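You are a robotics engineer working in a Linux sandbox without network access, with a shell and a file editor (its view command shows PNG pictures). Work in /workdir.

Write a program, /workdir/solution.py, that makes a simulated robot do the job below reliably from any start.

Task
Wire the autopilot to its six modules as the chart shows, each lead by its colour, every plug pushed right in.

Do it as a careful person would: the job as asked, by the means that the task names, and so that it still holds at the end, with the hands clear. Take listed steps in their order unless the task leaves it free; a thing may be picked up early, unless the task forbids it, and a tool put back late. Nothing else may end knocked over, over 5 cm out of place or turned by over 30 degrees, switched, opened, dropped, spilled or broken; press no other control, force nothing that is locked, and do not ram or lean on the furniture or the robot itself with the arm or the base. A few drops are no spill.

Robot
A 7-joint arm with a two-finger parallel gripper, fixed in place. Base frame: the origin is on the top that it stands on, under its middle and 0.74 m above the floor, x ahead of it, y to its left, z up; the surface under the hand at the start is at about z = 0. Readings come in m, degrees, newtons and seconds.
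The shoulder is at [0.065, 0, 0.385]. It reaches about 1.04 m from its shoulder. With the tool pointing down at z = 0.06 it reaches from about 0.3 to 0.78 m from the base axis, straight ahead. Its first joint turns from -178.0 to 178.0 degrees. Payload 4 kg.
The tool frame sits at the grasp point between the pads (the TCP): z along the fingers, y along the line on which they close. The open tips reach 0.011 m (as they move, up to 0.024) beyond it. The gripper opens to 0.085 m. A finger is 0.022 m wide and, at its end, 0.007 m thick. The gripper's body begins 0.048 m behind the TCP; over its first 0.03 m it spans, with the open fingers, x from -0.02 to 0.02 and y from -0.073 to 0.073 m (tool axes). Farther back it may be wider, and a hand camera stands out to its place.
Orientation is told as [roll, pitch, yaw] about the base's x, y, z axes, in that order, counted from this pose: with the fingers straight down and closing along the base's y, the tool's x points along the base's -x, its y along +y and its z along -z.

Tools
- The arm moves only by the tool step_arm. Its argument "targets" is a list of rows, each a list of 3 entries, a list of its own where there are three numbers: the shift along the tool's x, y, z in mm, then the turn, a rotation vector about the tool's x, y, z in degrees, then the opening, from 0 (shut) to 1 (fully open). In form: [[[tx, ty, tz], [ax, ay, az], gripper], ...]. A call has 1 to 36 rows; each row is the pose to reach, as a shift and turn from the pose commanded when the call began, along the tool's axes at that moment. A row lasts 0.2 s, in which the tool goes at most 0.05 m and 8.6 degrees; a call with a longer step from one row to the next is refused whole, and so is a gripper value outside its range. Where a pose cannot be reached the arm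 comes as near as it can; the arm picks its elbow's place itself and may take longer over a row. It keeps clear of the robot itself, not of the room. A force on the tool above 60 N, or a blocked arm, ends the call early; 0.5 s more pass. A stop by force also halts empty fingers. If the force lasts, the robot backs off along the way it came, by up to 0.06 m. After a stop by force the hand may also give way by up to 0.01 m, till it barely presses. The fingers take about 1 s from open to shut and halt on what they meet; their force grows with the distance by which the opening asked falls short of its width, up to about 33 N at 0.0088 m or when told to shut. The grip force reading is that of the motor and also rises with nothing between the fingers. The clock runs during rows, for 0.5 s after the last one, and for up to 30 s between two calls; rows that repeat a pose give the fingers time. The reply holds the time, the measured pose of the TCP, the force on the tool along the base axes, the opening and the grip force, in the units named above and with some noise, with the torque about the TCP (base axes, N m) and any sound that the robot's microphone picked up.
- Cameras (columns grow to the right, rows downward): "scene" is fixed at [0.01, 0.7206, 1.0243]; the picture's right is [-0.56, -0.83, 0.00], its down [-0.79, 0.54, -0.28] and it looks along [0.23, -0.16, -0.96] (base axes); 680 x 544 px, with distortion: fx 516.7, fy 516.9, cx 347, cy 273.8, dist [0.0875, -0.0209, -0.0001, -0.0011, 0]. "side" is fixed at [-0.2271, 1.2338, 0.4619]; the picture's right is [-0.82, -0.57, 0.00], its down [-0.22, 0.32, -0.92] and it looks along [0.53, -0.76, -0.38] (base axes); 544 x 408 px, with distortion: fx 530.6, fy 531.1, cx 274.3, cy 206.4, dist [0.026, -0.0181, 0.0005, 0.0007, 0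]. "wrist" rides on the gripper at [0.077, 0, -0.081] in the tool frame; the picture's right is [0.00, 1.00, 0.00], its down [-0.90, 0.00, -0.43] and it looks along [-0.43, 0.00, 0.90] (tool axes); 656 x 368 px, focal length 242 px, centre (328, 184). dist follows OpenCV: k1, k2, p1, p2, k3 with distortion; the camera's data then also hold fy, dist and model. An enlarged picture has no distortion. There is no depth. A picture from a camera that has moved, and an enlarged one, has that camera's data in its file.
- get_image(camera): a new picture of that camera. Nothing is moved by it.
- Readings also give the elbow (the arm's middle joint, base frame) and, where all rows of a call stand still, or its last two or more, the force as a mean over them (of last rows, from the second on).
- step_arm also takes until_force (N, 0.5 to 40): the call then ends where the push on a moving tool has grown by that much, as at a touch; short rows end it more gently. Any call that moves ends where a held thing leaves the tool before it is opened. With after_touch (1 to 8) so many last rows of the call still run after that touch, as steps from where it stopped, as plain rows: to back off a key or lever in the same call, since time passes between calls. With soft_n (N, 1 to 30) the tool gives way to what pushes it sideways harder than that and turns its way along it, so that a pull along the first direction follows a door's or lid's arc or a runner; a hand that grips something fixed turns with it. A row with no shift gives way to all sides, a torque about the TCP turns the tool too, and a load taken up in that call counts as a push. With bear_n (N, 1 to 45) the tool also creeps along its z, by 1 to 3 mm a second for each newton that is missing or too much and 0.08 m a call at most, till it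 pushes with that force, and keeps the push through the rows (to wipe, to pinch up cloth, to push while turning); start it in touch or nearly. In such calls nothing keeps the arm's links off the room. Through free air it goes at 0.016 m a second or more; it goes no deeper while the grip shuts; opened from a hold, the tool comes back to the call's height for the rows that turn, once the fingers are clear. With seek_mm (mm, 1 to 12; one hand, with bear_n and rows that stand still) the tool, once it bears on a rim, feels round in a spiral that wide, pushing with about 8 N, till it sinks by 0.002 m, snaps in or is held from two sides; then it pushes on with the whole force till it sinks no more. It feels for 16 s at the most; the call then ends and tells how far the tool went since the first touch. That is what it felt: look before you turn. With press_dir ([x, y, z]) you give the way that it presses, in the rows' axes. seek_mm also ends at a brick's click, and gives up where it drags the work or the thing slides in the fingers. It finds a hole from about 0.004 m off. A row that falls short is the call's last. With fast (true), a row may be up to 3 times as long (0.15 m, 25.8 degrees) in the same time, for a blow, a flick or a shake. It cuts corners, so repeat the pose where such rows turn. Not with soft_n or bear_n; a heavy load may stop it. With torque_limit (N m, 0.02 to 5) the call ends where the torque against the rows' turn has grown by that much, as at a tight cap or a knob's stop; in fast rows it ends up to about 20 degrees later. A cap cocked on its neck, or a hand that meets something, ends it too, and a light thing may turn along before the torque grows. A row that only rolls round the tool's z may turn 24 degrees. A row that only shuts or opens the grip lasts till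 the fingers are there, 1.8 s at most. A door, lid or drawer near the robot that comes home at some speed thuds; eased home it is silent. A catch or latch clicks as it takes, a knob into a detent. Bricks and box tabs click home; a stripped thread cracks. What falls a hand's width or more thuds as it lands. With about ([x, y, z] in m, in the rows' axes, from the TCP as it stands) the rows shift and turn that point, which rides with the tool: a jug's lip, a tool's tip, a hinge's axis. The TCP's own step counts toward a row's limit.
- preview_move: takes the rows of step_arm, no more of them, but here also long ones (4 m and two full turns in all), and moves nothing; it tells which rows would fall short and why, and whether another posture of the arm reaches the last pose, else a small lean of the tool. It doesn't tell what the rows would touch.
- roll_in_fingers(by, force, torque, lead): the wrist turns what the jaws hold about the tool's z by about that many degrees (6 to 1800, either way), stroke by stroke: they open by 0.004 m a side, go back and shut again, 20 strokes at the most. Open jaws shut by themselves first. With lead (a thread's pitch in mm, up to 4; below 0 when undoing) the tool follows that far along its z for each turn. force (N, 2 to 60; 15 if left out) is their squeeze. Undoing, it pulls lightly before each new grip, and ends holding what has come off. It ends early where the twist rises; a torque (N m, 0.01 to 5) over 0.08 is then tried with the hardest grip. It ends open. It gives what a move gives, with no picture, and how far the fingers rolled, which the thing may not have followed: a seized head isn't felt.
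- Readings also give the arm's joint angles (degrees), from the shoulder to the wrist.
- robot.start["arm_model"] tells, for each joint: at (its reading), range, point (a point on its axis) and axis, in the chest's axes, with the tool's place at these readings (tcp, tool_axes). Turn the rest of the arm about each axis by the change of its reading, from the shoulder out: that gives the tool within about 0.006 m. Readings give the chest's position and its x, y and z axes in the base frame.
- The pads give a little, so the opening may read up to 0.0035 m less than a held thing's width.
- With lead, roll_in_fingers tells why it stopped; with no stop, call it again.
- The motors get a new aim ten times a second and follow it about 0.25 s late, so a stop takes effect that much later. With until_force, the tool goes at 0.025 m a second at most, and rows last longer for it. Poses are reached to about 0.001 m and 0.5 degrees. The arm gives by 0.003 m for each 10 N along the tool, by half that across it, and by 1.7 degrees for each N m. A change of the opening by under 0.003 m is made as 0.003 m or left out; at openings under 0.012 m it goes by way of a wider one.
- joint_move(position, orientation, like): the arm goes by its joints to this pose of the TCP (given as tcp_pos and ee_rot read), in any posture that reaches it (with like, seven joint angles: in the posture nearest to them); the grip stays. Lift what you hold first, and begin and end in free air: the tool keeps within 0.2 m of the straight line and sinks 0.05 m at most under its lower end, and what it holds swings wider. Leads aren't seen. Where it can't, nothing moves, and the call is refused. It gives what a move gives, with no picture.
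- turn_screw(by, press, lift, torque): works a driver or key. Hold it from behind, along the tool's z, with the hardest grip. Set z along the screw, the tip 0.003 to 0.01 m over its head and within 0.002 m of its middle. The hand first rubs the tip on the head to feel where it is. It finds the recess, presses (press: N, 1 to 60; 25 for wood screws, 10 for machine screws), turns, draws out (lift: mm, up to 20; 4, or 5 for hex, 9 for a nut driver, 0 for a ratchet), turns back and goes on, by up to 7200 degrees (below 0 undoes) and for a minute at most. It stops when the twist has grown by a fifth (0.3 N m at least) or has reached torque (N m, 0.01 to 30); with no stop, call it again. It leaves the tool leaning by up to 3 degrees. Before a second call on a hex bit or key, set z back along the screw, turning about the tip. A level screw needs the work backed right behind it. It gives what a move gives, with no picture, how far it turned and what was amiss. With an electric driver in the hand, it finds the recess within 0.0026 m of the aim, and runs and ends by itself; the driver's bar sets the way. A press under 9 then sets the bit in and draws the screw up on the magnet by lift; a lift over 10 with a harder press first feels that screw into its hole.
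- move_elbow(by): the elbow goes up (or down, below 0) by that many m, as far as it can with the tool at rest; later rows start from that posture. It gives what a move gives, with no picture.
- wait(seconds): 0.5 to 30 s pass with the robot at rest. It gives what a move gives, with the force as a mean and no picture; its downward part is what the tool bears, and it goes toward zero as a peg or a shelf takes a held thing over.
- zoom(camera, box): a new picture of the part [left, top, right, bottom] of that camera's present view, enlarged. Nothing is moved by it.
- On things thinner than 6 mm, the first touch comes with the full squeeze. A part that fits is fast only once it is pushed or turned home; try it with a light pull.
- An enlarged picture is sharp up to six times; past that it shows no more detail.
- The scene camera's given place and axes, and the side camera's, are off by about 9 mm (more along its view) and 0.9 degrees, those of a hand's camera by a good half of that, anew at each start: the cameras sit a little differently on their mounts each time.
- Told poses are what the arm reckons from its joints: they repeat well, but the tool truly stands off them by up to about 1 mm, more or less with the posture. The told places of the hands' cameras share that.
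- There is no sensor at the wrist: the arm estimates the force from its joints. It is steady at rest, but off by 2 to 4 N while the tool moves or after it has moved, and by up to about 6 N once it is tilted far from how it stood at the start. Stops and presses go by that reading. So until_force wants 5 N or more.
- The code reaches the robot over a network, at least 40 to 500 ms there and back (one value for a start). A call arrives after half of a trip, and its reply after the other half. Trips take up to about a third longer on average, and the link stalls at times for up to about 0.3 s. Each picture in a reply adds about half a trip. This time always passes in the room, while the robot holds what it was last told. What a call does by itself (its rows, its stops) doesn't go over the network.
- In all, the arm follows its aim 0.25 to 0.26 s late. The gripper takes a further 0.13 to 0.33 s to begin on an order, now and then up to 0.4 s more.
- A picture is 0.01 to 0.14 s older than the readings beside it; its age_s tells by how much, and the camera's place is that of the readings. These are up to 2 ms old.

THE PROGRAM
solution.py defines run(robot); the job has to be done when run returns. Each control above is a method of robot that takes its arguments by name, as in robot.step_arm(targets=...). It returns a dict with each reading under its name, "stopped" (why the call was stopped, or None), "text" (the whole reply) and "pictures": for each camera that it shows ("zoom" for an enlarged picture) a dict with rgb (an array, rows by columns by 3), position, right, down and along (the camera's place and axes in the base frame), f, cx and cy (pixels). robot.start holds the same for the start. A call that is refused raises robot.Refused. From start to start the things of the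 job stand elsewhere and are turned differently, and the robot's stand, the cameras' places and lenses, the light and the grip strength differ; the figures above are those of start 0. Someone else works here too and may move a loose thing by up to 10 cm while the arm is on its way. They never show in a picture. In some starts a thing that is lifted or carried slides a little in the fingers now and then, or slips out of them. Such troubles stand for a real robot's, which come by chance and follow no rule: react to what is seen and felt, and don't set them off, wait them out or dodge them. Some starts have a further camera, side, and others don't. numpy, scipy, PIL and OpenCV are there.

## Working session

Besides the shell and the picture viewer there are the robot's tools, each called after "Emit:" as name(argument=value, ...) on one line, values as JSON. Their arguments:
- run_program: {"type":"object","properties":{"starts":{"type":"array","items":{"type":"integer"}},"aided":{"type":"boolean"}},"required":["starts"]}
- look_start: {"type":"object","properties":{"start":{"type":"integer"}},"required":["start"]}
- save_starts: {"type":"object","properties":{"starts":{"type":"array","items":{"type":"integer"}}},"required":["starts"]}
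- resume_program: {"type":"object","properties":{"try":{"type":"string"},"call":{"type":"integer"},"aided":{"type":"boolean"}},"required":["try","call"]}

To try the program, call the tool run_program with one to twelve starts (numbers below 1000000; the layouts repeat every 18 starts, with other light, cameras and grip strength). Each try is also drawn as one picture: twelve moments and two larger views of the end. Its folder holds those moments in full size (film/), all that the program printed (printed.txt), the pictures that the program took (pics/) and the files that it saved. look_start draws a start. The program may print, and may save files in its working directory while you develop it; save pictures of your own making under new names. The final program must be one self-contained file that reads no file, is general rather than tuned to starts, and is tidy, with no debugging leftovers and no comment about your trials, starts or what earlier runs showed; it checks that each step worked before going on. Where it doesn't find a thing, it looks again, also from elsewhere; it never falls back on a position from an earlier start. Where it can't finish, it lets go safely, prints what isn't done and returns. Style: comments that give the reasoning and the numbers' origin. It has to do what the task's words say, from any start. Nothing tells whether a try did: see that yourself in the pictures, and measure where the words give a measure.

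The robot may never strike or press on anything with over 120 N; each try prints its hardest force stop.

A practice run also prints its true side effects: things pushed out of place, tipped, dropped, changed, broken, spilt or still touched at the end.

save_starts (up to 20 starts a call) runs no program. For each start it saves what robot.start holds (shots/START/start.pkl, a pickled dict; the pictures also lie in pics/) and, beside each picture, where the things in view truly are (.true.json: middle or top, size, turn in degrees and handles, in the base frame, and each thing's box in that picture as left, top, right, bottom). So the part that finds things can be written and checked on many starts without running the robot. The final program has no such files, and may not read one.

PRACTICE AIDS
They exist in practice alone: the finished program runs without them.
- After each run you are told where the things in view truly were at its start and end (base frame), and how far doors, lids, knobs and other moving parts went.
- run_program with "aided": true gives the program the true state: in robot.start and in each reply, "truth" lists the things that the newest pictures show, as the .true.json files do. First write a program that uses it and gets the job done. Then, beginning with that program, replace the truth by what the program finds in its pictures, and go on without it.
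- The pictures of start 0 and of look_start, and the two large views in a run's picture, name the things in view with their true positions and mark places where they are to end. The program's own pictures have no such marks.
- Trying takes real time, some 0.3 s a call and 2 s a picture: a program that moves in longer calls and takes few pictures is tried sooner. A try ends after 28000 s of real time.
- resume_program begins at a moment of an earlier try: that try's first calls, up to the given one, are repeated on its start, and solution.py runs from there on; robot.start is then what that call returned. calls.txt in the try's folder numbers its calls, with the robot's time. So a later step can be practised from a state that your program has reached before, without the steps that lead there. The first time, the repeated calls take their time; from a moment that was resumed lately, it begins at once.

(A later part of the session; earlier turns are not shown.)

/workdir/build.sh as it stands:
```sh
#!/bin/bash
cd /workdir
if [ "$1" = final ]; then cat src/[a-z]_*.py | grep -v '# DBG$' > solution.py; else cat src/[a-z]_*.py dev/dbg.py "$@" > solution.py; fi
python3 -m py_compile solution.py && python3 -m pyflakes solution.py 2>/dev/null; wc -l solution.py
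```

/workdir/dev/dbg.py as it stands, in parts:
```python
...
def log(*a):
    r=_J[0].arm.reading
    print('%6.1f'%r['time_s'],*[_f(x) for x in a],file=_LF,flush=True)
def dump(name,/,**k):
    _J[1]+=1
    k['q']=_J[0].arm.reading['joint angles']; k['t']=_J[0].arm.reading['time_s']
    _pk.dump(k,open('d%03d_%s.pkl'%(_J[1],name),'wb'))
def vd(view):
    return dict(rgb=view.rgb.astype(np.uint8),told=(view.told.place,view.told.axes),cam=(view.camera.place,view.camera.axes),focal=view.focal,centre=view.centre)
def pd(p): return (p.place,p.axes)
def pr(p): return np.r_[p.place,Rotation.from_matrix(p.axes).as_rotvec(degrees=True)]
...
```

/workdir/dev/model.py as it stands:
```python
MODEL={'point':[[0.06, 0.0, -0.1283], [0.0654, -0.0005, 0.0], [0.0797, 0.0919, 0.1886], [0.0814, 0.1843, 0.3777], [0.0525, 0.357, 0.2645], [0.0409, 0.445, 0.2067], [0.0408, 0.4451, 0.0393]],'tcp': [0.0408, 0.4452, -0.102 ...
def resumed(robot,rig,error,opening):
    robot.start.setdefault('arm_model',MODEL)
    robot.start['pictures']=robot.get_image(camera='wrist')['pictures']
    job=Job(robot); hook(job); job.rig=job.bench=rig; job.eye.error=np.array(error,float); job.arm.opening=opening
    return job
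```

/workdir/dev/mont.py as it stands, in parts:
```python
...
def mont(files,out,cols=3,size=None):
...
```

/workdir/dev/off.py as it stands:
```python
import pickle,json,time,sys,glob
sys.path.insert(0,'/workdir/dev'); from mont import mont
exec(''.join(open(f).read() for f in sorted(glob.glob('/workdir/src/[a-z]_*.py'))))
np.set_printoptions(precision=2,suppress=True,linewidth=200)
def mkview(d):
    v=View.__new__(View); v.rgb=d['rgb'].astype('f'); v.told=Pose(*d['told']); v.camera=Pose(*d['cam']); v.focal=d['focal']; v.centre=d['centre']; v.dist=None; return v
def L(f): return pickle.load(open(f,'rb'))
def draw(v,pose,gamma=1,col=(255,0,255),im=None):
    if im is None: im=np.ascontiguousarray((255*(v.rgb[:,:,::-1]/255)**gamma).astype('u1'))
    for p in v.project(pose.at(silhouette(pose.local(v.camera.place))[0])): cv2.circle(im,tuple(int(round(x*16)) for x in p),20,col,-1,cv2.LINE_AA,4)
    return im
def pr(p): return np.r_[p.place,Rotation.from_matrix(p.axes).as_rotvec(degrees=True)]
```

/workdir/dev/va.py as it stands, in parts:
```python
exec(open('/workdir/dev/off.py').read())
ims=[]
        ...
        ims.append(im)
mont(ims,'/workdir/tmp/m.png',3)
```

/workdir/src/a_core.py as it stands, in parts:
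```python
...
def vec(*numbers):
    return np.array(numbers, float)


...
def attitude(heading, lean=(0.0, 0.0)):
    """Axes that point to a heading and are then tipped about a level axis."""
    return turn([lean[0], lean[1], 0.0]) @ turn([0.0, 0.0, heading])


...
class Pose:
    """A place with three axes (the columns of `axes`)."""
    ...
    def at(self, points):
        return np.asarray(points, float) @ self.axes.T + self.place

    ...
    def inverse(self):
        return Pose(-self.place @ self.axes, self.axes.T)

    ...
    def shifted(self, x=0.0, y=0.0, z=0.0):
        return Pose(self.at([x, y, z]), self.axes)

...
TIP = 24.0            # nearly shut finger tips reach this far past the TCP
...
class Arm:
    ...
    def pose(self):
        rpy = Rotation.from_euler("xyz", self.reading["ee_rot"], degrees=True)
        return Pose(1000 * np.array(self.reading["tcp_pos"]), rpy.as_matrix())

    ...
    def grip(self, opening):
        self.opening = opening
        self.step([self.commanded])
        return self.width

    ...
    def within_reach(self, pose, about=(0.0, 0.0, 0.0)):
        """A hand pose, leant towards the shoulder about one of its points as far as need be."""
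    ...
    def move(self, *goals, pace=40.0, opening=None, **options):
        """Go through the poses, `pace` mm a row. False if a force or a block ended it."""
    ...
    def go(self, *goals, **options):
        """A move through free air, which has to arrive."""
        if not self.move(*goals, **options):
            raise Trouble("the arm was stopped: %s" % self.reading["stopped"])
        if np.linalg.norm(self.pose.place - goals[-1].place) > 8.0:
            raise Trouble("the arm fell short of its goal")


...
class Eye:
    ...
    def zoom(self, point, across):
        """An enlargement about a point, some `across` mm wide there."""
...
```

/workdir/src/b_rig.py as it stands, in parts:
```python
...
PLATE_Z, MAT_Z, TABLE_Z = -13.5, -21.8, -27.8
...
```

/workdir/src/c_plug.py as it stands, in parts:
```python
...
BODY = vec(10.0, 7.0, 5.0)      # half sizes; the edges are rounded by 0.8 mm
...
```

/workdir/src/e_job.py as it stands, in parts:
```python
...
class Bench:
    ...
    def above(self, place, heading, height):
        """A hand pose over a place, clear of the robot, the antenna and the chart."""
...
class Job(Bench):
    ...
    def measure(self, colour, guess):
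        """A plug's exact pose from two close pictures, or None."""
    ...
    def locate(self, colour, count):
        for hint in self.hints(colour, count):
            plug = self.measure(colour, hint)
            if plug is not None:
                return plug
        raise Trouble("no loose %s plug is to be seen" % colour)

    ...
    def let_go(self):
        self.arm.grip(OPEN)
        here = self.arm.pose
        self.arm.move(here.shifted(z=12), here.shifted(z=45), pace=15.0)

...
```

Emit:
run_program(starts=[0,1,2,3,5,9])

```text
start 0: the program ran to its end; ended at 619 s after 332 calls; force stops 0; side effects: none; picture: runs/017_start0/film.png
truly, at the start (base frame, m): red signal lead middle [0.272, 0.828, 0.011]; red plug middle [0.391, 0.833, 0.014], turned 92.0 degrees; red plug middle [0.152, 0.825, 0.014], turned 92.0 degrees; yellow signal lead middle [0.291, 0.294, 0.011]; yellow plug middle [0.41, 0.298, 0.014], turned 92.0 degrees; yellow plug middle [0.171, 0.29, 0.014], turned 92.0 degrees; blue signal lead middle [0.275, 0.723, 0.011]; blue plug middle [0.395, 0.728, 0.014], turned 92.0 degrees; blue plug middle [0.156, 0.72, 0.014], turned 92.0 degrees; green signal lead middle [0.294, 0.189, 0.011]; green plug middle [0.414, 0.193, 0.014], turned 92.0 degrees; green plug middle [0.175, 0.185, 0.014], turned 92.0 degrees; white signal lead middle [0.292, 0.242, 0.011]; white plug middle [0.412, 0.246, 0.014], turned 92.0 degrees; white plug middle [0.173, 0.238, 0.014], turned 92.0 degrees; purple signal lead middle [0.274, 0.776, 0.011]
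truly, at the end (base frame, m): red signal lead middle [0.286, 0.559, 0.029]; red plug middle [0.274, 0.62, 0.031], turned 179.0 degrees; red plug middle [0.366, 0.584, 0.031], turned -88.0 degrees; yellow signal lead middle [0.307, 0.495, 0.025]; yellow plug middle [0.366, 0.555, 0.031], turned 92.0 degrees; yellow plug middle [0.335, 0.399, 0.031], turned -178.0 degrees; blue signal lead middle [0.265, 0.49, 0.023]; blue plug middle [0.225, 0.396, 0.031], turned 2.0 degrees; blue plug middle [0.367, 0.526, 0.031], turned -89.0 degrees; green signal lead middle [0.267, 0.524, 0.025]; green plug middle [0.368, 0.497, 0.031], turned 92.0 degrees; green plug middle [0.219, 0.619, 0.031], turned 1.0 degrees; white signal lead middle [0.302, 0.521, 0.025]; white plug middle [0.368, 0.469, 0.031], turned 88.0 degrees; white plug middle [0.327, 0.619, 0.03], turned -9.0 degrees; purple signal lead middle [0.287, 0.461, 0.029]
TELEM: the fingers did not close on the plug's sides
TELEM: the plug does not click into TELEM
missing []

start 1: the program ran to its end; ended at 610 s after 285 calls; force stops 0; side effects: none; picture: runs/017_start1/film.png
truly, at the start (base frame, m): red signal lead middle [0.747, 0.33, 0.011]; red plug middle [0.832, 0.246, 0.014], turned 45.0 degrees; red plug middle [0.663, 0.415, 0.014], turned 45.0 degrees; yellow signal lead middle [0.369, -0.048, 0.011]; yellow plug middle [0.454, -0.133, 0.014], turned 45.0 degrees; yellow plug middle [0.285, 0.036, 0.014], turned 45.0 degrees; blue signal lead middle [0.673, 0.255, 0.011]; blue plug middle [0.758, 0.171, 0.014], turned 45.0 degrees; blue plug middle [0.589, 0.34, 0.014], turned 45.0 degrees; green signal lead middle [0.295, -0.123, 0.011]; green plug middle [0.38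, -0.207, 0.014], turned 45.0 degrees; green plug middle [0.211, -0.038, 0.014], turned 45.0 degrees; white signal lead middle [0.332, -0.085, 0.011]; white plug middle [0.417, -0.17, 0.014], turned 45.0 degrees; white plug middle [0.248, -0.001, 0.014], turned 45.0 degrees; purple signal lead middle [0.71, 0.293, 0.011]
truly, at the end (base frame, m): red signal lead middle [0.558, 0.139, 0.028]; red plug middle [0.594, 0.189, 0.031], turned 134.0 degrees; red plug middle [0.63, 0.098, 0.031], turned -135.0 degrees; yellow signal lead middle [0.525, 0.079, 0.025]; yellow plug middle [0.609, 0.077, 0.031], turned 47.0 degrees; yellow plug middle [0.475, -0.007, 0.031], turned 136.0 degrees; blue signal lead middle [0.493, 0.106, 0.023]; blue plug middle [0.397, 0.071, 0.031], turned -45.0 degrees; blue plug middle [0.589, 0.057, 0.031], turned -135.0 degrees; green signal lead middle [0.519, 0.128, 0.025]; green plug middle [0.569, 0.036, 0.031], turned 45.0 degrees; green plug middle [0.555, 0.228, 0.031], turned -45.0 degrees; white signal lead middle [0.546, 0.095, 0.026]; white plug middle [0.548, 0.016, 0.031], turned 44.0 degrees; white plug middle [0.633, 0.15, 0.031], turned -45.0 degrees; purple signal lead middle [0.488, 0.07, 0.026]
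missing []

start 2: the program ran to its end; ended at 612 s after 304 calls; force stops 0; side effects: none; picture: runs/017_start2/film.png
truly, at the start (base frame, m): red signal lead middle [0.293, 0.757, 0.011]; red plug middle [0.412, 0.759, 0.014], turned 91.0 degrees; red plug middle [0.173, 0.756, 0.014], turned 91.0 degrees; yellow signal lead middle [0.299, 0.223, 0.011]; yellow plug middle [0.418, 0.224, 0.014], turned 91.0 degrees; yellow plug middle [0.179, 0.221, 0.014], turned 91.0 degrees; blue signal lead middle [0.294, 0.652, 0.011]; blue plug middle [0.413, 0.654, 0.014], turned 91.0 degrees; blue plug middle [0.174, 0.651, 0.014], turned 91.0 degrees; green signal lead middle [0.3, 0.117, 0.011]; green plug middle [0.42, 0.119, 0.014], turned 91.0 degrees; green plug middle [0.181, 0.116, 0.014], turned 91.0 degrees; white signal lead middle [0.299, 0.17, 0.011]; white plug middle [0.419, 0.172, 0.014], turned 91.0 degrees; white plug middle [0.18, 0.169, 0.014], turned 91.0 degrees; purple signal lead middle [0.293, 0.705, 0.011]
truly, at the end (base frame, m): red signal lead middle [0.313, 0.517, 0.033]; red plug middle [0.286, 0.549, 0.031], turned -179.0 degrees; red plug middle [0.377, 0.511, 0.031], turned -88.0 degrees; yellow signal lead middle [0.317, 0.422, 0.025]; yellow plug middle [0.377, 0.482, 0.031], turned 92.0 degrees; yellow plug middle [0.343, 0.327, 0.031], turned -179.0 degrees; blue signal lead middle [0.275, 0.419, 0.023]; blue plug middle [0.234, 0.326, 0.031], turned 1.0 degrees; blue plug middle [0.377, 0.453, 0.031], turned -89.0 degrees; green signal lead middle [0.277, 0.453, 0.025]; green plug middle [0.378, 0.424, 0.031], turned 91.0 degrees; green plug middle [0.231, 0.548, 0.031], turned 0.0 degrees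; white signal lead middle [0.319, 0.449, 0.026]; white plug middle [0.378, 0.396, 0.031], turned 89.0 degrees; white plug middle [0.341, 0.55, 0.031], turned 0.0 degrees; purple signal lead middle [0.298, 0.39, 0.026]
MODEM: the plug has slid in the fingers
missing []

start 3: the program ran to its end; ended at 524 s after 282 calls; force stops 0; side effects: none; picture: runs/017_start3/film.png
truly, at the start (base frame, m): red signal lead middle [0.289, 0.762, 0.011]; red plug middle [0.408, 0.764, 0.014], turned 91.0 degrees; red plug middle [0.169, 0.761, 0.014], turned 91.0 degrees; yellow signal lead middle [0.297, 0.228, 0.011]; yellow plug middle [0.416, 0.229, 0.014], turned 91.0 degrees; yellow plug middle [0.177, 0.226, 0.014], turned 91.0 degrees; blue signal lead middle [0.29, 0.657, 0.011]; blue plug middle [0.41, 0.659, 0.014], turned 91.0 degrees; blue plug middle [0.171, 0.656, 0.014], turned 91.0 degrees; green signal lead middle [0.298, 0.122, 0.011]; green plug middle [0.418, 0.124, 0.014], turned 91.0 degrees; green plug middle [0.179, 0.121, 0.014], turned 91.0 degrees; white signal lead middle [0.297, 0.175, 0.011]; white plug middle [0.417, 0.177, 0.014], turned 91.0 degrees; white plug middle [0.178, 0.174, 0.014], turned 91.0 degrees; purple signal lead middle [0.29, 0.71, 0.011]
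truly, at the end (base frame, m): red signal lead middle [0.294, 0.493, 0.028]; red plug middle [0.283, 0.554, 0.031], turned 180.0 degrees; red plug middle [0.374, 0.516, 0.031], turned -89.0 degrees; yellow signal lead middle [0.314, 0.428, 0.025]; yellow plug middle [0.374, 0.487, 0.031], turned 92.0 degrees; yellow plug middle [0.341, 0.332, 0.031], turned -178.0 degrees; blue signal lead middle [0.272, 0.424, 0.023]; blue plug middle [0.231, 0.331, 0.031], turned 1.0 degrees; blue plug middle [0.375, 0.458, 0.031], turned -89.0 degrees; green signal lead middle [0.274, 0.458, 0.025]; green plug middle [0.375, 0.429, 0.031], turned 91.0 degrees; green plug middle [0.228, 0.553, 0.031], turned 1.0 degrees; white signal lead middle [0.318, 0.454, 0.026]; white plug middle [0.375, 0.401, 0.031], turned 90.0 degrees; white plug middle [0.338, 0.555, 0.031], turned 0.0 degrees; purple signal lead middle [0.295, 0.394, 0.027]
missing []

start 5: the program ran to its end; ended at 620 s after 362 calls; force stops 0; side effects: none; picture: runs/017_start5/film.png
truly, at the start (base frame, m): red signal lead middle [0.3, 0.77, 0.011]; red plug middle [0.419, 0.77, 0.014], turned 90.0 degrees; red plug middle [0.18, 0.77, 0.014], turned 90.0 degrees; yellow signal lead middle [0.3, 0.235, 0.011]; yellow plug middle [0.419, 0.235, 0.014], turned 90.0 degrees; yellow plug middle [0.18, 0.235, 0.014], turned 90.0 degrees; blue signal lead middle [0.3, 0.665, 0.011]; blue plug middle [0.419, 0.665, 0.014], turned 90.0 degrees; blue plug middle [0.18, 0.665, 0.014], turned 90.0 degrees; green signal lead middle [0.3, 0.13, 0.011]; green plug middle [0.419, 0.13, 0.014], turned 90.0 degrees; green plug middle [0.18, 0.13, 0.014], turned 90.0 degrees; white signal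 lead middle [0.3, 0.183, 0.011]; white plug middle [0.419, 0.183, 0.014], turned 90.0 degrees; white plug middle [0.18, 0.183, 0.014], turned 90.0 degrees; purple signal lead middle [0.3, 0.717, 0.011]
truly, at the end (base frame, m): red signal lead middle [0.298, 0.525, 0.025]; red plug middle [0.28, 0.545, 0.024], turned 127.0 degrees; red plug middle [0.381, 0.523, 0.031], turned -90.0 degrees; yellow signal lead middle [0.32, 0.435, 0.025]; yellow plug middle [0.381, 0.494, 0.031], turned 91.0 degrees; yellow plug middle [0.345, 0.339, 0.031], turned -180.0 degrees; blue signal lead middle [0.278, 0.432, 0.023]; blue plug middle [0.236, 0.339, 0.031], turned 1.0 degrees; blue plug middle [0.381, 0.465, 0.031], turned -90.0 degrees; green signal lead middle [0.281, 0.465, 0.025]; green plug middle [0.381, 0.435, 0.031], turned 91.0 degrees; green plug middle [0.236, 0.562, 0.031], turned 0.0 degrees; white signal lead middle [0.323, 0.461, 0.026]; white plug middle [0.381, 0.407, 0.031], turned 89.0 degrees; white plug middle [0.345, 0.561, 0.031], turned -2.0 degrees; purple signal lead middle [0.3, 0.402, 0.026]
MODEM: no socket is where it should be
MODEM: no socket is where it should be
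MODEM: the plug has slid in the fingers
MODEM: the fingers did not close on the plug's sides
missing ['MODEM']

start 9: the program ran to its end; ended at 580 s after 305 calls; force stops 0; side effects: none; picture: runs/017_start9/film.png
truly, at the start (base frame, m): red signal lead middle [0.279, 0.705, 0.011]; red plug middle [0.399, 0.708, 0.014], turned 91.0 degrees; red plug middle [0.16, 0.702, 0.014], turned 91.0 degrees; yellow signal lead middle [0.292, 0.17, 0.011]; yellow plug middle [0.411, 0.173, 0.014], turned 91.0 degrees; yellow plug middle [0.172, 0.167, 0.014], turned 91.0 degrees; blue signal lead middle [0.282, 0.6, 0.011]; blue plug middle [0.401, 0.603, 0.014], turned 91.0 degrees; blue plug middle [0.162, 0.597, 0.014], turned 91.0 degrees; green signal lead middle [0.294, 0.065, 0.011]; green plug middle [0.414, 0.068, 0.014], turned 91.0 degrees; green plug middle [0.175, 0.063, 0.014], turned 91.0 degrees; white signal lead middle [0.293, 0.118, 0.011]; white plug middle [0.413, 0.121, 0.014], turned 91.0 degrees; white plug middle [0.174, 0.115, 0.014], turned 91.0 degrees; purple signal lead middle [0.281, 0.652, 0.011]
truly, at the end (base frame, m): red signal lead middle [0.287, 0.435, 0.028]; red plug middle [0.275, 0.497, 0.031], turned -179.0 degrees; red plug middle [0.366, 0.46, 0.031], turned -88.0 degrees; yellow signal lead middle [0.307, 0.37, 0.025]; yellow plug middle [0.366, 0.43, 0.031], turned 94.0 degrees; yellow plug middle [0.335, 0.275, 0.031], turned -179.0 degrees; blue signal lead middle [0.265, 0.366, 0.023]; blue plug middle [0.367, 0.402, 0.031], turned 91.0 degrees; blue plug middle [0.225, 0.272, 0.031], turned -178.0 degrees; green signal lead middle [0.267, 0.4, 0.025]; green plug middle [0.368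, 0.373, 0.031], turned 91.0 degrees; green plug middle [0.22, 0.495, 0.031], turned 1.0 degrees; white signal lead middle [0.31, 0.397, 0.026]; white plug middle [0.369, 0.344, 0.031], turned 90.0 degrees; white plug middle [0.33, 0.498, 0.031], turned 1.0 degrees; purple signal lead middle [0.289, 0.337, 0.027]
RECEIVER: no socket is where it should be
missing []
```

```bash
cd /workdir; for s in 0 1 2 3 5 9; do echo "== $s"; grep -h " rig \|chart" runs/017_start$s/log.txt | cut -c1-110; grep -c push runs/017_start$s/log.txt; grep "push.*False$\|TROUBLE" runs/017_start$s/log.txt | cut -c1-100; done; awk '$1>400' runs/017_start5/log.txt | grep -v likeness | cut -c1-190 | head -70
```

```text
== 0
  23.3 rig [283.1 508.6  30.7   0.    0.    2.2] [-0.2 -2.6  1.2  0.4  0.2 -0.1] 30.70
  27.0 chart [188.  -16.  -27.8   0.    0.   -2. ] [red, yellow, blue, green, white, purple, white, red, green
17
  69.8 push CAM False -1.00 False
 217.9 push RC IN False -1.00 False
 252.1 push RECEIVER False -1.00 False
 330.0 push GPS False -1.00 False
 363.1 TROUBLE TELEM the fingers did not close on the plug's sides
 402.2 push TELEM False -1.00 False
 420.7 push TELEM True -1.00 False
 444.0 push TELEM True -4.00 False
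 456.3 push TELEM True 2.00 False
 458.3 TROUBLE TELEM the plug does not click into TELEM
 569.2 push MOTOR False -1.00 False
== 1
  28.8 rig [521.2 104.3  31.    0.    0.  -44.9] [ 2.1 -1.9  5.2 -0.4  0.6 -0.2] 31.00
  32.8 chart [174.   22.  -27.8   0.    0.    1. ] [red, yellow, blue, green, white, purple, white, red, green
14
  82.5 push CAM False -1.00 False
 255.7 push RC IN False -1.00 False
 394.4 push GPS False -1.00 False
 456.7 push TELEM False -1.00 False
 500.7 push MODEM False -1.00 False
== 2
  23.9 rig [295.9 437.5  30.5   0.    0.    0.7] [ 3.9  0.3  1.3 -0.   0.1 -0.1] 30.50
  27.8 chart [176.   10.  -27.8   0.    0.    0. ] [red, yellow, blue, green, white, purple, white, red, green
15
 230.6 push RC IN False -1.00 False
 354.7 push GPS False -1.00 False
 423.5 push TELEM False -1.00 False
 465.1 TROUBLE MODEM the plug has slid in the fingers
== 3
  21.7 rig [292.8 442.3  30.2   0.    0.    0.8] [ 0.1 -2.7 -6.7 -0.3  0.1 -0.2] 30.20
  26.2 chart [178.    6.  -27.8   0.    0.   -1. ] [red, yellow, blue, green, white, purple, white, red, green
14
 318.3 push GPS False -1.00 False
 381.8 push TELEM False -1.00 False
 429.1 push MODEM False -1.00 False
== 5
  20.0 rig [298.2 449.7  29.9   0.    0.   -0.4] [-4.3 -1.4 -0.4 -0.2  0.2  0.1] 29.90
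  23.8 chart [172.    2.  -27.8   0.    0.    0. ] [red, yellow, blue, green, white, purple, white, red, green
13
 157.7 push RANGE False -1.00 False
 300.3 push GPS False -1.00 False
 357.4 push TELEM False -1.00 False
 394.2 TROUBLE MODEM no socket is where it should be
 454.3 TROUBLE MODEM no socket is where it should be
 514.4 TROUBLE MODEM the plug has slid in the fingers
 540.4 TROUBLE MODEM the fingers did not close on the plug's sides
== 9
  21.4 rig [286.5 385.3  31.1   0.    0.    1.3] [ 3.  -1.6 -6.4 -0.4  0.4  0.2] 31.10
  25.2 chart [186.   -4.  -27.8   0.    0.    0. ] [red, yellow, blue, green, white, purple, white, red, green
13
 220.5 push RC IN False -1.00 False
 254.4 TROUBLE RECEIVER no socket is where it should be
 409.3 coarse [296.6 448.1  30.    0.    0.   -2.4] 0.67
 411.1 [] [296.6 448.1  29.9   0.    0.   -2.4] [-4.3 -1.4 -0.4 -0.2  0.2  0.1]
 412.6 [] [296.6 448.1  29.9   0.    0.   -2.4] [-4.3 -1.4 -0.4 -0.2  0.2  0.1]
 414.4 [MOTOR] [301.  452.5  29.9   0.    0.   -2.3] [-4.3 -1.4 -0.4 -0.2  0.2  0.1]
 416.1 [] [301.  452.5  29.9   0.    0.   -2.3] [-4.3 -1.4 -0.4 -0.2  0.2  0.1]
 419.1 [ESC] [298.6 449.4  29.9   0.    0.   -0.2] [-4.3 -1.4 -0.4 -0.2  0.2  0.1]
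 425.4 spot red 130.00 [[0.62, [-18.  66.  -8.  -7.  -3.  49.]]]
 436.7 plug red [-18.4  66.4  -7.  -15.5  -5.5  49.6]
 442.8 grip 14.40 lean 15.92 [  4.7  -0.1 -21.5  -0.    0.1   0.1] [0.1 1.7 3. ]
 454.3 held w 14.40 [  4.7  -0.  -21.5  -0.    0.1   0. ] -> [  6.2  -0.  -21.5   6.    0.1  -0. ] 0.47 1.00
 454.3 TROUBLE MODEM no socket is where it should be
 467.7 coarse [293.6 447.4  30.    0.    0.   -2.2] 0.67
 470.1 [] [293.6 447.4  29.9   0.    0.   -2.2] [-4.3 -1.4 -0.4 -0.2  0.2  0.1]
 472.4 [] [293.6 447.4  29.9   0.    0.   -2.2] [-4.3 -1.4 -0.4 -0.2  0.2  0.1]
 474.2 [] [293.6 447.4  29.9   0.    0.   -2.2] [-4.3 -1.4 -0.4 -0.2  0.2  0.1]
 476.0 [] [293.6 447.4  29.9   0.    0.   -2.2] [-4.3 -1.4 -0.4 -0.2  0.2  0.1]
 479.1 [ESC] [301.8 449.   29.9   0.    0.   -2.1] [-4.3 -1.4 -0.4 -0.2  0.2  0.1]
 485.3 spot red 130.00 [[0.26, [-14.  49.  -8.   3.   2.  39.]]]
 496.2 plug red [-10.3  48.7 -10.8 -10.1 -11.5  34.6]
 502.7 grip 14.00 lean 15.11 [  4.1  -2.6 -26.3  -0.4   0.   -0.1] [-2.7 -0.6 10.1]
 514.4 held w 14.00 [  4.1  -0.  -26.3  -0.4   0.    0. ] -> [  8.1  -0.  -26.3  -0.4 -12.    0. ] 0.46 1.00
 514.4 TROUBLE MODEM the plug has slid in the fingers
 522.5 spot red 130.00 [[0.26, [-21.  99.  -8.   5.   1.  42.]]]
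 533.9 plug red [-21.   97.2  -5.8  19.2 -13.2  41.5]
 540.4 grip 0.00 lean 22.77 [  3.8  -0.6 -23.6  -0.2   0.1  -0.1] [-2.4 -2.   5.7]
 540.4 TROUBLE MODEM the fingers did not close on the plug's sides
 546.3 spot purple 480 [[0.37, [103. 268. -17.   1.   0.   2.]], [0.26, [-127.  263.  -17.   -1.   -0. -178.]]]
 546.3 spot purple 75.00 [[0.65, [104. 269. -17.   1.   2.   3.]]]
 546.3 spot purple 75.00 [[0.43, [-127.  263.  -17.    0.    1. -178.]]]
 556.8 plug purple [-127.2  263.8  -16.7    0.6    0.  -178.5]
 563.1 grip 14.00 lean 1.60 [  5.2  -0.2 -20.2   1.5  -0.1   0.2] [-0.6 -0.5  2.1]
 576.5 held w 14.00 [  5.2  -0.  -20.2   1.5  -0.1   0. ] -> [  4.5   0.  -20.2   3.   -0.1   0. ] 0.43 1.00
 576.5    shifts MOTOR {MOTOR:[-0.7  2.9]}
 582.6 push MOTOR False -1.00 True
 582.6    depth [6.7 1.4 0.8] [ 1.3 -0.8  0.9] 14.00
 592.3 spot purple 130.00 [[0.57, [-121.   33.  -17.   -5.    2.  143.]]]
 595.5 plug purple [-121.3   33.6  -16.4   -9.     3.   142.4]
 601.8 grip 14.00 lean 7.26 [  5.    0.9 -23.3   0.2  -0.    0.2] [-1.8 -0.3  5.8]
 608.0 held w 14.00 [  5.    0.  -23.3   0.2  -0.    0. ] -> [  4.7   0.  -23.3   0.2  -0.   -0. ] 0.78 0.95
 608.0    shifts ESC {ESC:[2.9 1.3]}
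 614.2 push ESC False -1.00 True
 614.2    depth [6.9 1.  0.2] [-1.9 -0.6 -0.3] 14.00
```

```bash
cd /workdir; for s in 0 1 2 3 5 9; do echo "== $s"; python3 - <<E
import re
L=open('runs/017_start$s/log.txt').read().split('\n')
out=''
for l in L:
    l=re.sub(r' +',' ',l); l=l.replace('[ ','[')
    if ' grip ' in l:
        m=re.search(r'grip (\S+) lean (\S+) \[(\S+) (\S+) (\S+) .*\] \[.* (\S+) ?\]',l); out='w%s l%.0f %s %s %s Fz%s'%(m[1][:4],float(m[2]),m[3],m[4],m[5],m[6])
    elif ' held ' in l:
        m=re.search(r'-> \[(\S+) \S+ \S+ (\S+) (\S+) .*\] (\S+)',l); out+=' > x%s r%s p%s s%s'%m.groups()
    elif 'shifts' in l: out+=' '+l.split()[2][:5]
    elif 'push' in l:
        if 'False' == l.split()[-1]: out+=' FAIL'
    elif 'depth' in l:
        d=re.search(r'depth (\[.*?\])',l)[1]
        if not out.endswith(d): out+=' '+d
    elif (' spot ' in l or 'TROUBLE' in l) and out: print(out[:170]); out=''
print(out)
E
done
```

```text
== 0
w14.0 l1 5.6 0. -20.5 Fz2.2 > x7.3 r0.2 p-0.1 s0.77 CAM FAIL [4.2 0.4 -1. ]
w14.0 l8 4.9 -0.2 -20.9 Fz1.6 > x5.4 r1.3 p0.2 s0.73 CAMER [7.7 0.2 0.1]
w14.0 l1 4.7 -0.2 -20.6 Fz3.5 > x4.7 r1.4 p0.1 s0.65 I2C [8. 0.7 0.3]
w14.0 l7 4.4 -0.2 -20. Fz3. > x4.9 r-1.4 p-3.1 s0.55 RANGE [7.1 -0.4 0. ]
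w14.0 l0 4.9 -0. -20.7 Fz2.4 > x6.4 r-1.3 p0. s0.64 RC FAIL [5.3 0.2 -0.3]
w14.0 l6 5. -0.8 -20.9 Fz3.9 > x5. r-0. p3.3 s0.57 RECEI FAIL [4.2 -0.2 0.3]
w14.0 l0 4.7 -0.3 -20.1 Fz-0.2 > x4.5 r1.6 p0. s0.50 GPS [7.5 0.6 0.2]
w14.0 l7 4.7 -0.1 -20.6 Fz1.5 > x5.5 r-0.1 p0.2 s0.33 GPS FAIL [2. -0.3 0. ]
w0.00 l19 5.1 -0.3 -24.4 Fz3.8
w15.3 l21 4.1 0. -26. Fz3.4 > x5.6 r16.9 p6.7 s0.66 TELEM FAIL [2.1 -0.2 -0.7] [2.2 -0.2 -0.8] FAIL [7.8 3.5 -0.2] [10.2 2.7 -0.9] FAIL [15.8 -7.7 2.8] [15.9 -8. 2.5] FAI
w14.0 l26 3.3 1.8 -22.4 Fz4.8 > x7.1 r1.4 p-2.8 s0.70 TELEM [8.6 -0.1 -1.2]
w14.0 l6 5.6 -0.7 -19.9 Fz2.7 > x5.1 r-0.2 p-3. s0.65 MODEM [6.8 -0.4 0.3]
w14.8 l9 4.6 0.5 -21.4 Fz3.2 > x4.6 r5.7 p-1.3 s0.58 MOTOR FAIL [1.2 0.2 -0. ] [7.6 -0.2 -0.1]
w14.0 l7 5.1 -0.1 -20. Fz3.1 > x5.1 r1.4 p3.2 s0.60 ESC [7.4 0.1 0.3]
== 1
w14.1 l0 5.1 0.1 -20.3 Fz0.8 > x4.1 r-0.1 p2.9 s0.55 CAM FAIL [2.6 -0.1 0.1]
w14.1 l6 5.5 -0.4 -20.6 Fz0.7 > x5.2 r0.1 p3.1 s0.64 CAMER [7.4 0.3 0.1]
w14.1 l0 4.6 0. -20.3 Fz1.2 > x3.4 r0. p-2.9 s0.44 I2C [6.1 0. 0.1]
w14.1 l6 4.5 -0.5 -20.9 Fz0.9 > x4.7 r-0.1 p3. s0.55 RANGE [7.5 -0.6 0.2]
w14.1 l1 5.2 0.2 -20.1 Fz0.4 > x4.2 r0. p3.1 s0.45 RC FAIL [-1.3 0.4 -0.8] [5.9 -0.4 2.5]
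w14.1 l5 4.5 0. -21. Fz0.1 > x3.7 r0. p3.1 s0.69 RECEI [6.9 0.2 -0.1]
w14.1 l1 4.5 0.3 -20.5 Fz-0. > x4.5 r-1.6 p0.2 s0.43 GPS [7.4 0.3 0.2]
w14.1 l7 5.1 -1. -20.2 Fz0. > x6.6 r0.1 p-0.1 s0.46 GPS FAIL [3.1 -0.8 0.5]
w14.1 l1 5.2 0.3 -19.7 Fz0.9 > x4.5 r-0.5 p2.9 s0.54 TELEM FAIL [0.6 0.5 1. ] [7.1 0.1 1.1]
w14.1 l5 5. 0.2 -20.6 Fz-0.7 > x5.2 r0. p2.8 s0.60 MODEM FAIL [1.7 -0.8 0.5]
w14.1 l1 4.9 0.2 -20.3 Fz-0. > x3.4 r-0. p2.8 s0.56 MOTOR [5.7 0. 0.8]
w14.1 l6 4.9 0.2 -20.1 Fz0.2 > x4.7 r-0.1 p-2.7 s0.54 ESC [5.4 0.2 0.7]
== 2
w14.0 l0 5.4 -0.5 -20.2 Fz0.2 > x5.4 r-3. p0.1 s0.49 CAM [7.8 -0.1 0.3]
w14.0 l7 5.6 -0.2 -20.2 Fz-0.3 > x5.4 r0.2 p2.9 s0.77 CAMER [7.5 0.4 0.2]
w14.0 l2 4.7 -0.2 -20.5 Fz0.1 > x4.9 r3.1 p0.1 s0.52 I2C [7.2 0. 0.2]
w14.0 l5 4.8 0.1 -20. Fz0.2 > x5.6 r0. p0. s0.54 RANGE [7.3 -0.4 0.6]
w14.0 l0 5.3 -0.3 -20.3 Fz0.5 > x4.8 r1.3 p-0.2 s0.50 RC FAIL [0.7 0.5 0.6] [7.1 -0. 0.5]
w14.0 l6 4.6 0.3 -20.2 Fz-1. > x4.4 r0.3 p3. s0.58 RECEI [7.5 0.3 0. ]
w14.0 l1 5.1 0.3 -20.2 Fz0.3 > x4.6 r-1.5 p-0.3 s0.46 GPS [7.1 0.3 0.6]
w14.0 l7 4.2 -0.4 -20.6 Fz-0. > x4.2 r-0.2 p-0. s0.39 GPS FAIL [-0. -1.2 1.2] [6.8 0.1 1.1]
w14.8 l7 4.7 0.2 -21.1 Fz1. > x4.7 r3.6 p-0.9 s0.54 TELEM FAIL [0.5 0.6 -0.2] [7.3 -0.3 0.4]
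w14.0 l7 4.8 -0.3 -21. Fz0.3 > x0.8 r-1.3 p3. s0.57
w14.0 l13 5.6 -0. -19.8 Fz0.4 > x5.1 r0.2 p0. s0.59 MODEM [6.9 -0.8 0.2]
w14.0 l1 4.9 -0.4 -20.6 Fz-0.6 > x4.4 r0.2 p0.1 s0.58 MOTOR [7.7 -0.1 0.6]
w14.0 l7 4.8 -1.2 -19.4 Fz0.1 > x4.8 r-0. p-0.1 s0.61 ESC [6. 0.3 1.3]
== 3
w14.0 l0 4.9 -0. -20.6 Fz0.9 > x5.7 r-0. p-0.1 s0.61 CAM [7.5 0.1 0.4]
w14.0 l7 5.1 -0.4 -21.1 Fz1.4 > x5.9 r1.7 p0. s0.66 CAMER [7.8 0.4 0.1]
w14.0 l0 4.9 -0.1 -19.8 Fz1.5 > x4.1 r-1.3 p0. s0.62 I2C [6.8 0.4 0.3]
w14.0 l7 4.3 0.3 -20.5 Fz1.3 > x4.8 r-0. p-0. s0.53 RANGE [7.8 0.4 -0.5]
w14.0 l0 5.2 -0.3 -19.9 Fz0.8 > x4.7 r-0. p-0.1 s0.62 RC [6.6 0.1 0.4]
w14.0 l6 5.6 0.4 -20.4 Fz1.1 > x5.9 r0. p0.1 s0.64 RECEI [7.9 0.5 0. ]
w14.0 l0 5.4 0.5 -19.4 Fz1.9 > x4.7 r0.2 p0. s0.41 GPS [7.2 0.6 0.7]
w14.0 l7 4.4 -0.2 -20.7 Fz1. > x6.4 r-1.6 p-0.1 s0.35 GPS FAIL [1.3 0.2 -0.7] [8. 0.6 -0.6]
w14.8 l8 5. 0.2 -21. Fz3.9 > x5.2 r3.7 p-1. s0.62 TELEM FAIL [0.7 0.3 0.2] [7.7 0.1 1. ]
w14.0 l6 4.6 0.1 -20.5 Fz0.1 > x5.8 r0. p0.1 s0.61 MODEM FAIL [1.6 0.1 1.1]
w14.0 l0 5.4 0.2 -20.3 Fz1.9 > x4.4 r-0. p3.1 s0.58 MOTOR [6. 0.4 1.6]
w14.0 l7 4.9 -0.1 -20.9 Fz-0.5 > x4.6 r1.7 p0.1 s0.70 ESC [7.7 0.6 0.3]
== 5
w14.0 l0 5.9 0. -20.4 Fz1.3 > x5.4 r4.3 p2.7 s0.43 CAM [7.2 1.2 0.5]
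w14.0 l7 4.8 -0.7 -20.1 Fz2. > x5.8 r-0.1 p-0.2 s0.72 CAMER [7.2 1.2 0.3]
w14.0 l1 4.5 0.2 -20.5 Fz0.8 > x4.8 r0.2 p-0.1 s0.51 I2C [7. 1. -0.1]
w14.0 l8 4.7 0.4 -20.9 Fz4.1 > x5.7 r0.2 p0.1 s0.47 RANGE FAIL [2.3 1.1 -0.6]
w14.0 l0 5.4 0.2 -21.1 Fz0.6 > x5.6 r-1.3 p0.2 s0.52 RC [7.5 0.9 0.2]
w14.0 l7 5.3 0.3 -24.4 Fz12.9 > x5.8 r-0.5 p0. s0.58 RECEI [7.1 1.5 0.6]
w14.0 l0 4.8 -0.1 -20.2 Fz1.9 > x5.6 r-1.4 p0.2 s0.32 GPS [8.4 1.3 0.2]
w14.0 l7 5.2 1.4 -24.4 Fz8.8 > x4.2 r0.5 p3. s0.33 GPS FAIL [0.3 0.2 0.4] [7. 0.9 0.1]
w14.8 l11 5.3 -0.4 -22. Fz3.7 > x5.3 r4.9 p1.4 s0.51 TELEM FAIL [0.1 0.7 -0.1] [7.6 0.6 0.9]
w14.0 l7 4.4 0.6 -20.6 Fz2.5 > x4.4 r-0.2 p0.2 s0.52
w14.4 l16 4.7 -0.1 -21.5 Fz3. > x6.2 r6. p0.1 s0.47
w14.0 l15 4.1 -2.6 -26.3 Fz10.1 > x8.1 r-0.4 p-12. s0.46
w0.00 l23 3.8 -0.6 -23.6 Fz5.7
w14.0 l2 5.2 -0.2 -20.2 Fz2.1 > x4.5 r3. p-0.1 s0.43 MOTOR [6.7 1.4 0.8]
w14.0 l7 5. 0.9 -23.3 Fz5.8 > x4.7 r0.2 p-0. s0.78 ESC [6.9 1. 0.2]
== 9
w14.0 l0 4.6 -0.3 -19.9 Fz0. > x4.4 r-0.2 p-0. s0.63 CAM [6.7 0.1 0.3]
w14.0 l7 5.3 0.2 -20.2 Fz0.5 > x4.3 r0.1 p-0. s0.67 CAMER [6.9 1. 0. ]
w14.0 l0 5.2 0.2 -20.2 Fz1.8 > x5. r0.1 p-0.1 s0.57 I2C [7.1 0.5 0.3]
w14.0 l6 4.8 0.4 -20.6 Fz-0.3 > x4. r1.5 p0.1 s0.61 RANGE [6.8 -0.4 0.2]
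w14.0 l0 5.1 -0.3 -20.2 Fz0.7 > x4.6 r-1.5 p3.3 s0.55 RC FAIL [1. 0.9 0.8] [7. 0.1 0.7]
w14.0 l6 4.6 -0.5 -20.7 Fz0.9 > x3.8 r-0.2 p2.8 s0.64
w14.0 l5 4.7 0.2 -20.7 Fz0.6 > x4.9 r0.1 p-0.1 s0.64 RECEI [6.9 0.9 0.4]
w14.0 l0 4.6 0.2 -20.9 Fz-0.1 > x6.6 r0.2 p0.2 s0.45 GPS [8.8 0.3 -0.7]
w14.0 l6 5.8 0.1 -20. Fz-0.4 > x4.5 r-0.1 p-0.3 s0.33 GPS [6.1 -0.4 0.8]
w14.0 l0 5.2 0.4 -20.4 Fz0.6 > x4.2 r-1.5 p-3. s0.68 TELEM [7.7 0.4 0. ]
w14.0 l6 5.5 -0.5 -20.3 Fz0.7 > x4.5 r3.1 p0.1 s0.54 MODEM [6.6 -0.3 0.6]
w14.0 l1 4.7 0.1 -20.4 Fz1.8 > x3.7 r1.6 p0.3 s0.58 MOTOR [7.6 0.3 -0.3]
w14.0 l6 4.6 0.1 -19.9 Fz-0.1 > x3.6 r0.2 p3.2 s0.59 ESC [6.4 1.1 0.7]
```

```bash
cd /workdir; cat > dev/vt.py <<'E'
# vt.py run t0 t1 [kinds]: montage of the dumps in a time span
exec(open('/workdir/dev/off.py').read())
ims=[]
for spec in sys.argv[1:]:
  run,t0,t1,*kinds=spec.split(':')
  for f in sorted(glob.glob(f'/workdir/runs/{run}/d*.pkl')):
    if kinds and not any(k in f.split('/')[-1] for k in kinds): continue
    d=L(f)
    if not float(t0)<=d['t']<=float(t1): continue
    for x in (d['views'] if 'views' in d else [d['view']]):
        v=mkview(x); im=np.ascontiguousarray((255*(v.rgb[:,:,::-1]/255)**0.7).astype('u1'))
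        if 'plug' in d: draw(v,Pose(*d['plug']),im=im)
        cv2.putText(im,f.split('runs/')[-1][:-4]+' t%.0f '%d['t']+str(d.get('name','')),(4,20),0,.7,(255,0,255),2)
        ims.append(cv2.resize(im,(492,276),interpolation=cv2.INTER_AREA))
mont(ims,'/workdir/tmp/m.png',3); print(len(ims))
E
python3 dev/vt.py 017_start5:394:395:aim 017_start5:454:455:aim 017_start9:254:255:aim 017_start2:465:466:held 017_start2:450:460:plug 017_start5:225:245:plug 017_start1:392:395:aim 017_start1:388:392:aim 017_start1:249:252:aim; grep "plug yellow\|plug white\|plug purple" runs/017_start5/log.txt; awk '$1>249 && $1<266' runs/017_start1/moves.txt | cut -c1-170
```

```text
6
 178.0 plug yellow [ 115.8 -212.2  -16.8    0.1    0.3    0.1]
 213.7 plug yellow [-115.1  -70.5  -15.3    7.9    3.3 -132.4]
 246.0 plug white [ 117.9 -266.1  -16.     0.     0.3    0.2]
 284.6 plug white [-114.    68.7  -16.4   -8.3    4.1  132.1]
 556.8 plug purple [-127.2  263.8  -16.7    0.6    0.  -178.5]
 595.5 plug purple [-121.3   33.6  -16.4   -9.     3.   142.4]
 251.4  3.8s  6 rows miss [-0.2  0.8 -0.6] at [595.1  92.3  55.5] h -44.6 t 0.0 F [-1.4 -1.   0.1] w 14.1 q [ -3  60 -23  85  30  41 103]  
 252.7  1.3s  2 rows miss [ 0.2 -0.2 -0.3] at [596.7  90.1  50.4] h -44.7 t 0.9 F [-1.5 -0.2  1.2] w 14.1 q [ -2  60 -22  85  31  40 102]  
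 255.7  3.0s 16 rows miss [-15.   15.5  -0.6] at [598.1  89.3  50. ] h -44.7 t 0.7 F [-2.3  0.8  1.2] w 14.1 q [ -3  60 -22  85  31  41 102]  stopped in row 11: the force
 256.8  1.1s  1 rows miss [ 0.8 -0.1  0.3] at [597.   91.1  50.3] h -44.7 t 0.8 F [-1.4 -0.3  1. ] w 14.1 q [ -2  60 -22  85  31  41 102]  
 257.9  1.1s  1 rows miss [-0.4  0.1 -0.5] at [596.1  90.4  50.2] h -44.7 t 1.1 F [-1.1 -0.4  1. ] w 14.1 q [ -2  60 -22  86  31  40 102]  
 264.8  6.9s  3 rows miss [ 6.8 -7.3  3.6] at [603.2  83.   54.2] h -44.9 t 2.0 F [-6.5  5.7  1.1] w 14.1 q [ -6  61 -25  82  29  44 106] snap stopped in row 3: it sank a
 265.9  1.1s  1 rows miss [ 2.5 -2.6  0. ] at [603.1  83.   54.2] h -45.0 t 1.8 F [ 2.2 -2.6 -1.7] w 14.1 q [ -6  61 -24  83  30  43 106]  
```

View /workdir/tmp/m.png

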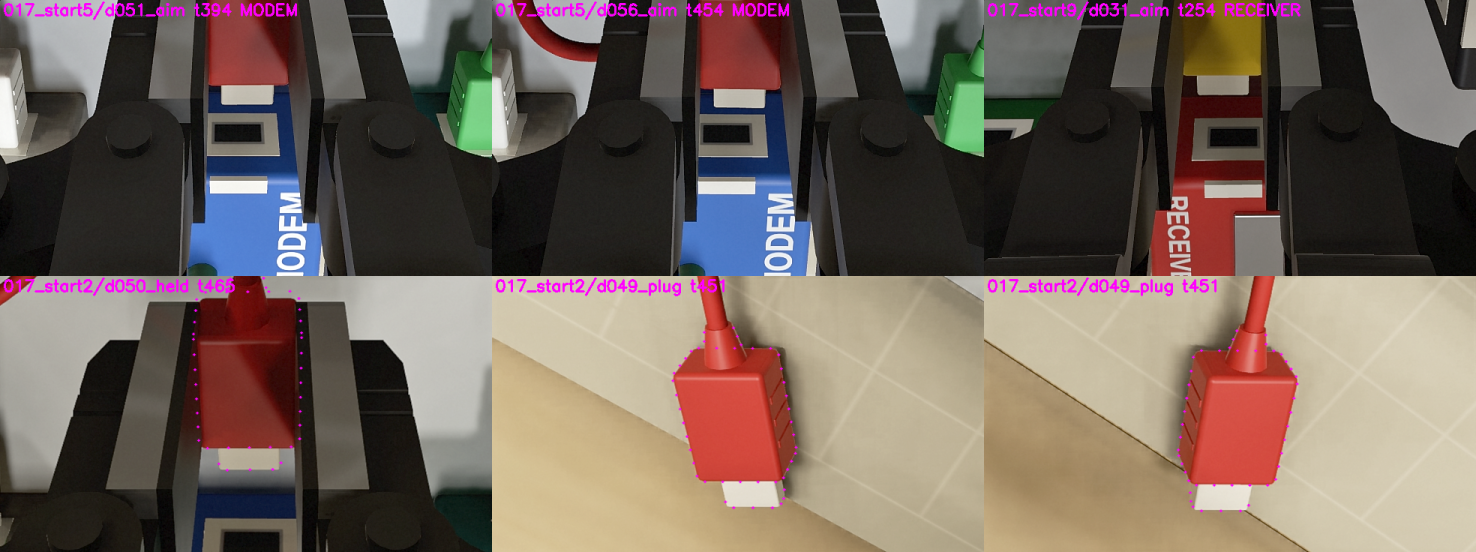

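```bash
cd /workdir; for s in 0 1 2 3 5 9; do grep " plug " runs/017_start$s/log.txt | grep -v TROUB | sed 's/\[/ /;s/\]//' | awk '$4<-100 && $5>-150 && $5<150 {printf "%s(%d,%d) ",substr($3,1,2),$4,$5}'; echo; done; grep " plug red" runs/017_start0/log.txt | head -2; awk '$1>345 && $1<364' runs/017_start0/moves.txt | cut -c1-130; grep -n "35[0-9]\.[0-9]" runs/017_start0/calls.txt | cut -c1-80
```

```text
bl(-133,-66) gr(-127,82) ye(-133,-42) wh(-120,62) re(-143,2) pu(-120,37) 
bl(-134,-69) gr(-124,87) ye(-136,-39) wh(-134,43) re(-135,-9) pu(-123,34) 
bl(-133,-68) gr(-134,69) ye(-133,-43) wh(-138,34) re(-136,-5) pu(-119,39) 
bl(-133,-66) gr(-123,87) ye(-136,-37) wh(-120,61) re(-135,-5) pu(-121,36) 
bl(-133,-64) gr(-122,86) ye(-115,-70) wh(-114,68) re(-121,-32) pu(-121,33) 
bl(-132,-73) gr(-133,72) ye(-136,-37) wh(-133,44) re(-135,-10) pu(-124,32) 
 356.0 plug red [-116.7  319.6  -18.3   -1.1   -0.5  179.9]
 372.2 plug red [-109.6  330.9  -16.7   -0.9   -0.1  152.5]
 352.9  8.2s 22 rows miss [-0.4  0.3 -1. ] at [160.2 746.9 152. ] h -161.8 t 8.4 F [ 0.4 -0.7  0.7] w 22.0 q [ 86  72  18  29 -19 
 354.4  1.5s  4 rows miss [-0.1  0.  -0.4] at [147.8 769.   85.3] h -177.6 t 9.0 F [-0.2  1.4  0.4] w 22.0 q [ 86  81  20  19 -21 
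 356.0  1.6s  3 rows miss [ 0.1 -0.1 -0.6] at [142.9 878.6  85.1] h -177.4 t 30.1 F [-0.7  0.7 -0.1] w 22.0 q [ 87  85  19  17 -22
 359.0  3.0s  6 rows miss [ 0.1 -0.2  0.2] at [158.7 809.8  57.3] h -178.1 t 19.1 F [ 0.   0.8 -0.4] w 22.0 q [ 87  81  19  28 -20
 360.6  1.6s  5 rows miss [ 0.7  0.1 -0.1] at [160.2 816.2  39.1] h -178.2 t 19.1 F [-1.9  0.4 -0.6] w 22.0 q [ 86  85  19  21 -20
 361.5  0.9s  1 rows miss [-0.  -0.7  1. ] at [159.6 816.4  37.3] h -178.1 t 19.1 F [-1.3  0.5  1.1] w 22.0 q [ 86  86  19  21 -20
 363.1  1.6s  1 rows miss [-0.   0.9  4.3] at [159.6 817.9  40.8] h -177.6 t 19.3 F [-1.6 -0.3  3.8] w 0.0 q [ 86  85  19  21 -20 
193:193 352.9 s step_arm
194:194 354.4 s step_arm
195:195 354.5 s zoom
196:196 356.0 s step_arm
197:197 356.1 s zoom
198:198 359.0 s step_arm
```

```bash
cd /workdir; cat > dev/e6.py <<'E'
def run(robot):
    job=resumed(robot,Pose([283.1,508.6,30.7],attitude(2.2)),[-0.2,-2.6,1.2,0.4,0.2,-0.1],22)
    job.level=30.7; job.chart=job.rig.shifted(188,-16,-27.8); job.calibrated=True
    arm=job.arm
    plug=job.measure('red',job.rig*Pose([-116.7,319.6,-17],attitude(180)))
    def pic(n): dump('x',view=vd(job.eye.zoom(arm.pose.at([5,0,-20]),90)),name=n,hand=pd(arm.pose))
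    for k in range(3):
        about=vec(22,0,-20)
        hand=arm.within_reach(Pose(plug.place,attitude(plug.heading)).shifted(*-about),about-[22,0,0])
        ground=plug.place[2]-abs(plug.axes[2])@BODY
        lowest=min(hand.at([x,y*12,-TIP])[2] for x in (-11,11) for y in (-1,1))
        hand=hand.shifted(z=ground-lowest)
        arm.go(hand.shifted(z=50),hand.shifted(z=22),opening=14.0,pace=25.0)
        arm.move(hand,pace=4.0); print('down',pr(hand.inverse()*arm.pose),hand.tilt,arm.force); pic('down')
        w=arm.grip(0); print('w',w,pr(hand.inverse()*arm.pose),arm.force); pic('shut')
        here=arm.pose
        to=here.place+job.rig.axes@vec(0,-115 if k!=1 else 115,0)
        arm.go(here.shifted(z=15),job.above(to,here.heading,25),pace=15); pic('carried')
        print(arm.move(job.above(to,here.heading,MAT_Z+TIP),pace=4,until_force=5),arm.width)
        job.let_go()
        job.lying['red']=arm.pose.shifted(22,0,-20)
        plug=job.locate('red',1); print(pr(job.rig.inverse()*plug))
    arm.grip(0); dump('x',view=vd(job.eye.zoom(arm.pose.at([-11,0,-15]),50)),name='fingers',hand=pd(arm.pose))
E
./build.sh dev/model.py dev/e6.py
```

```text
1196 solution.py
```

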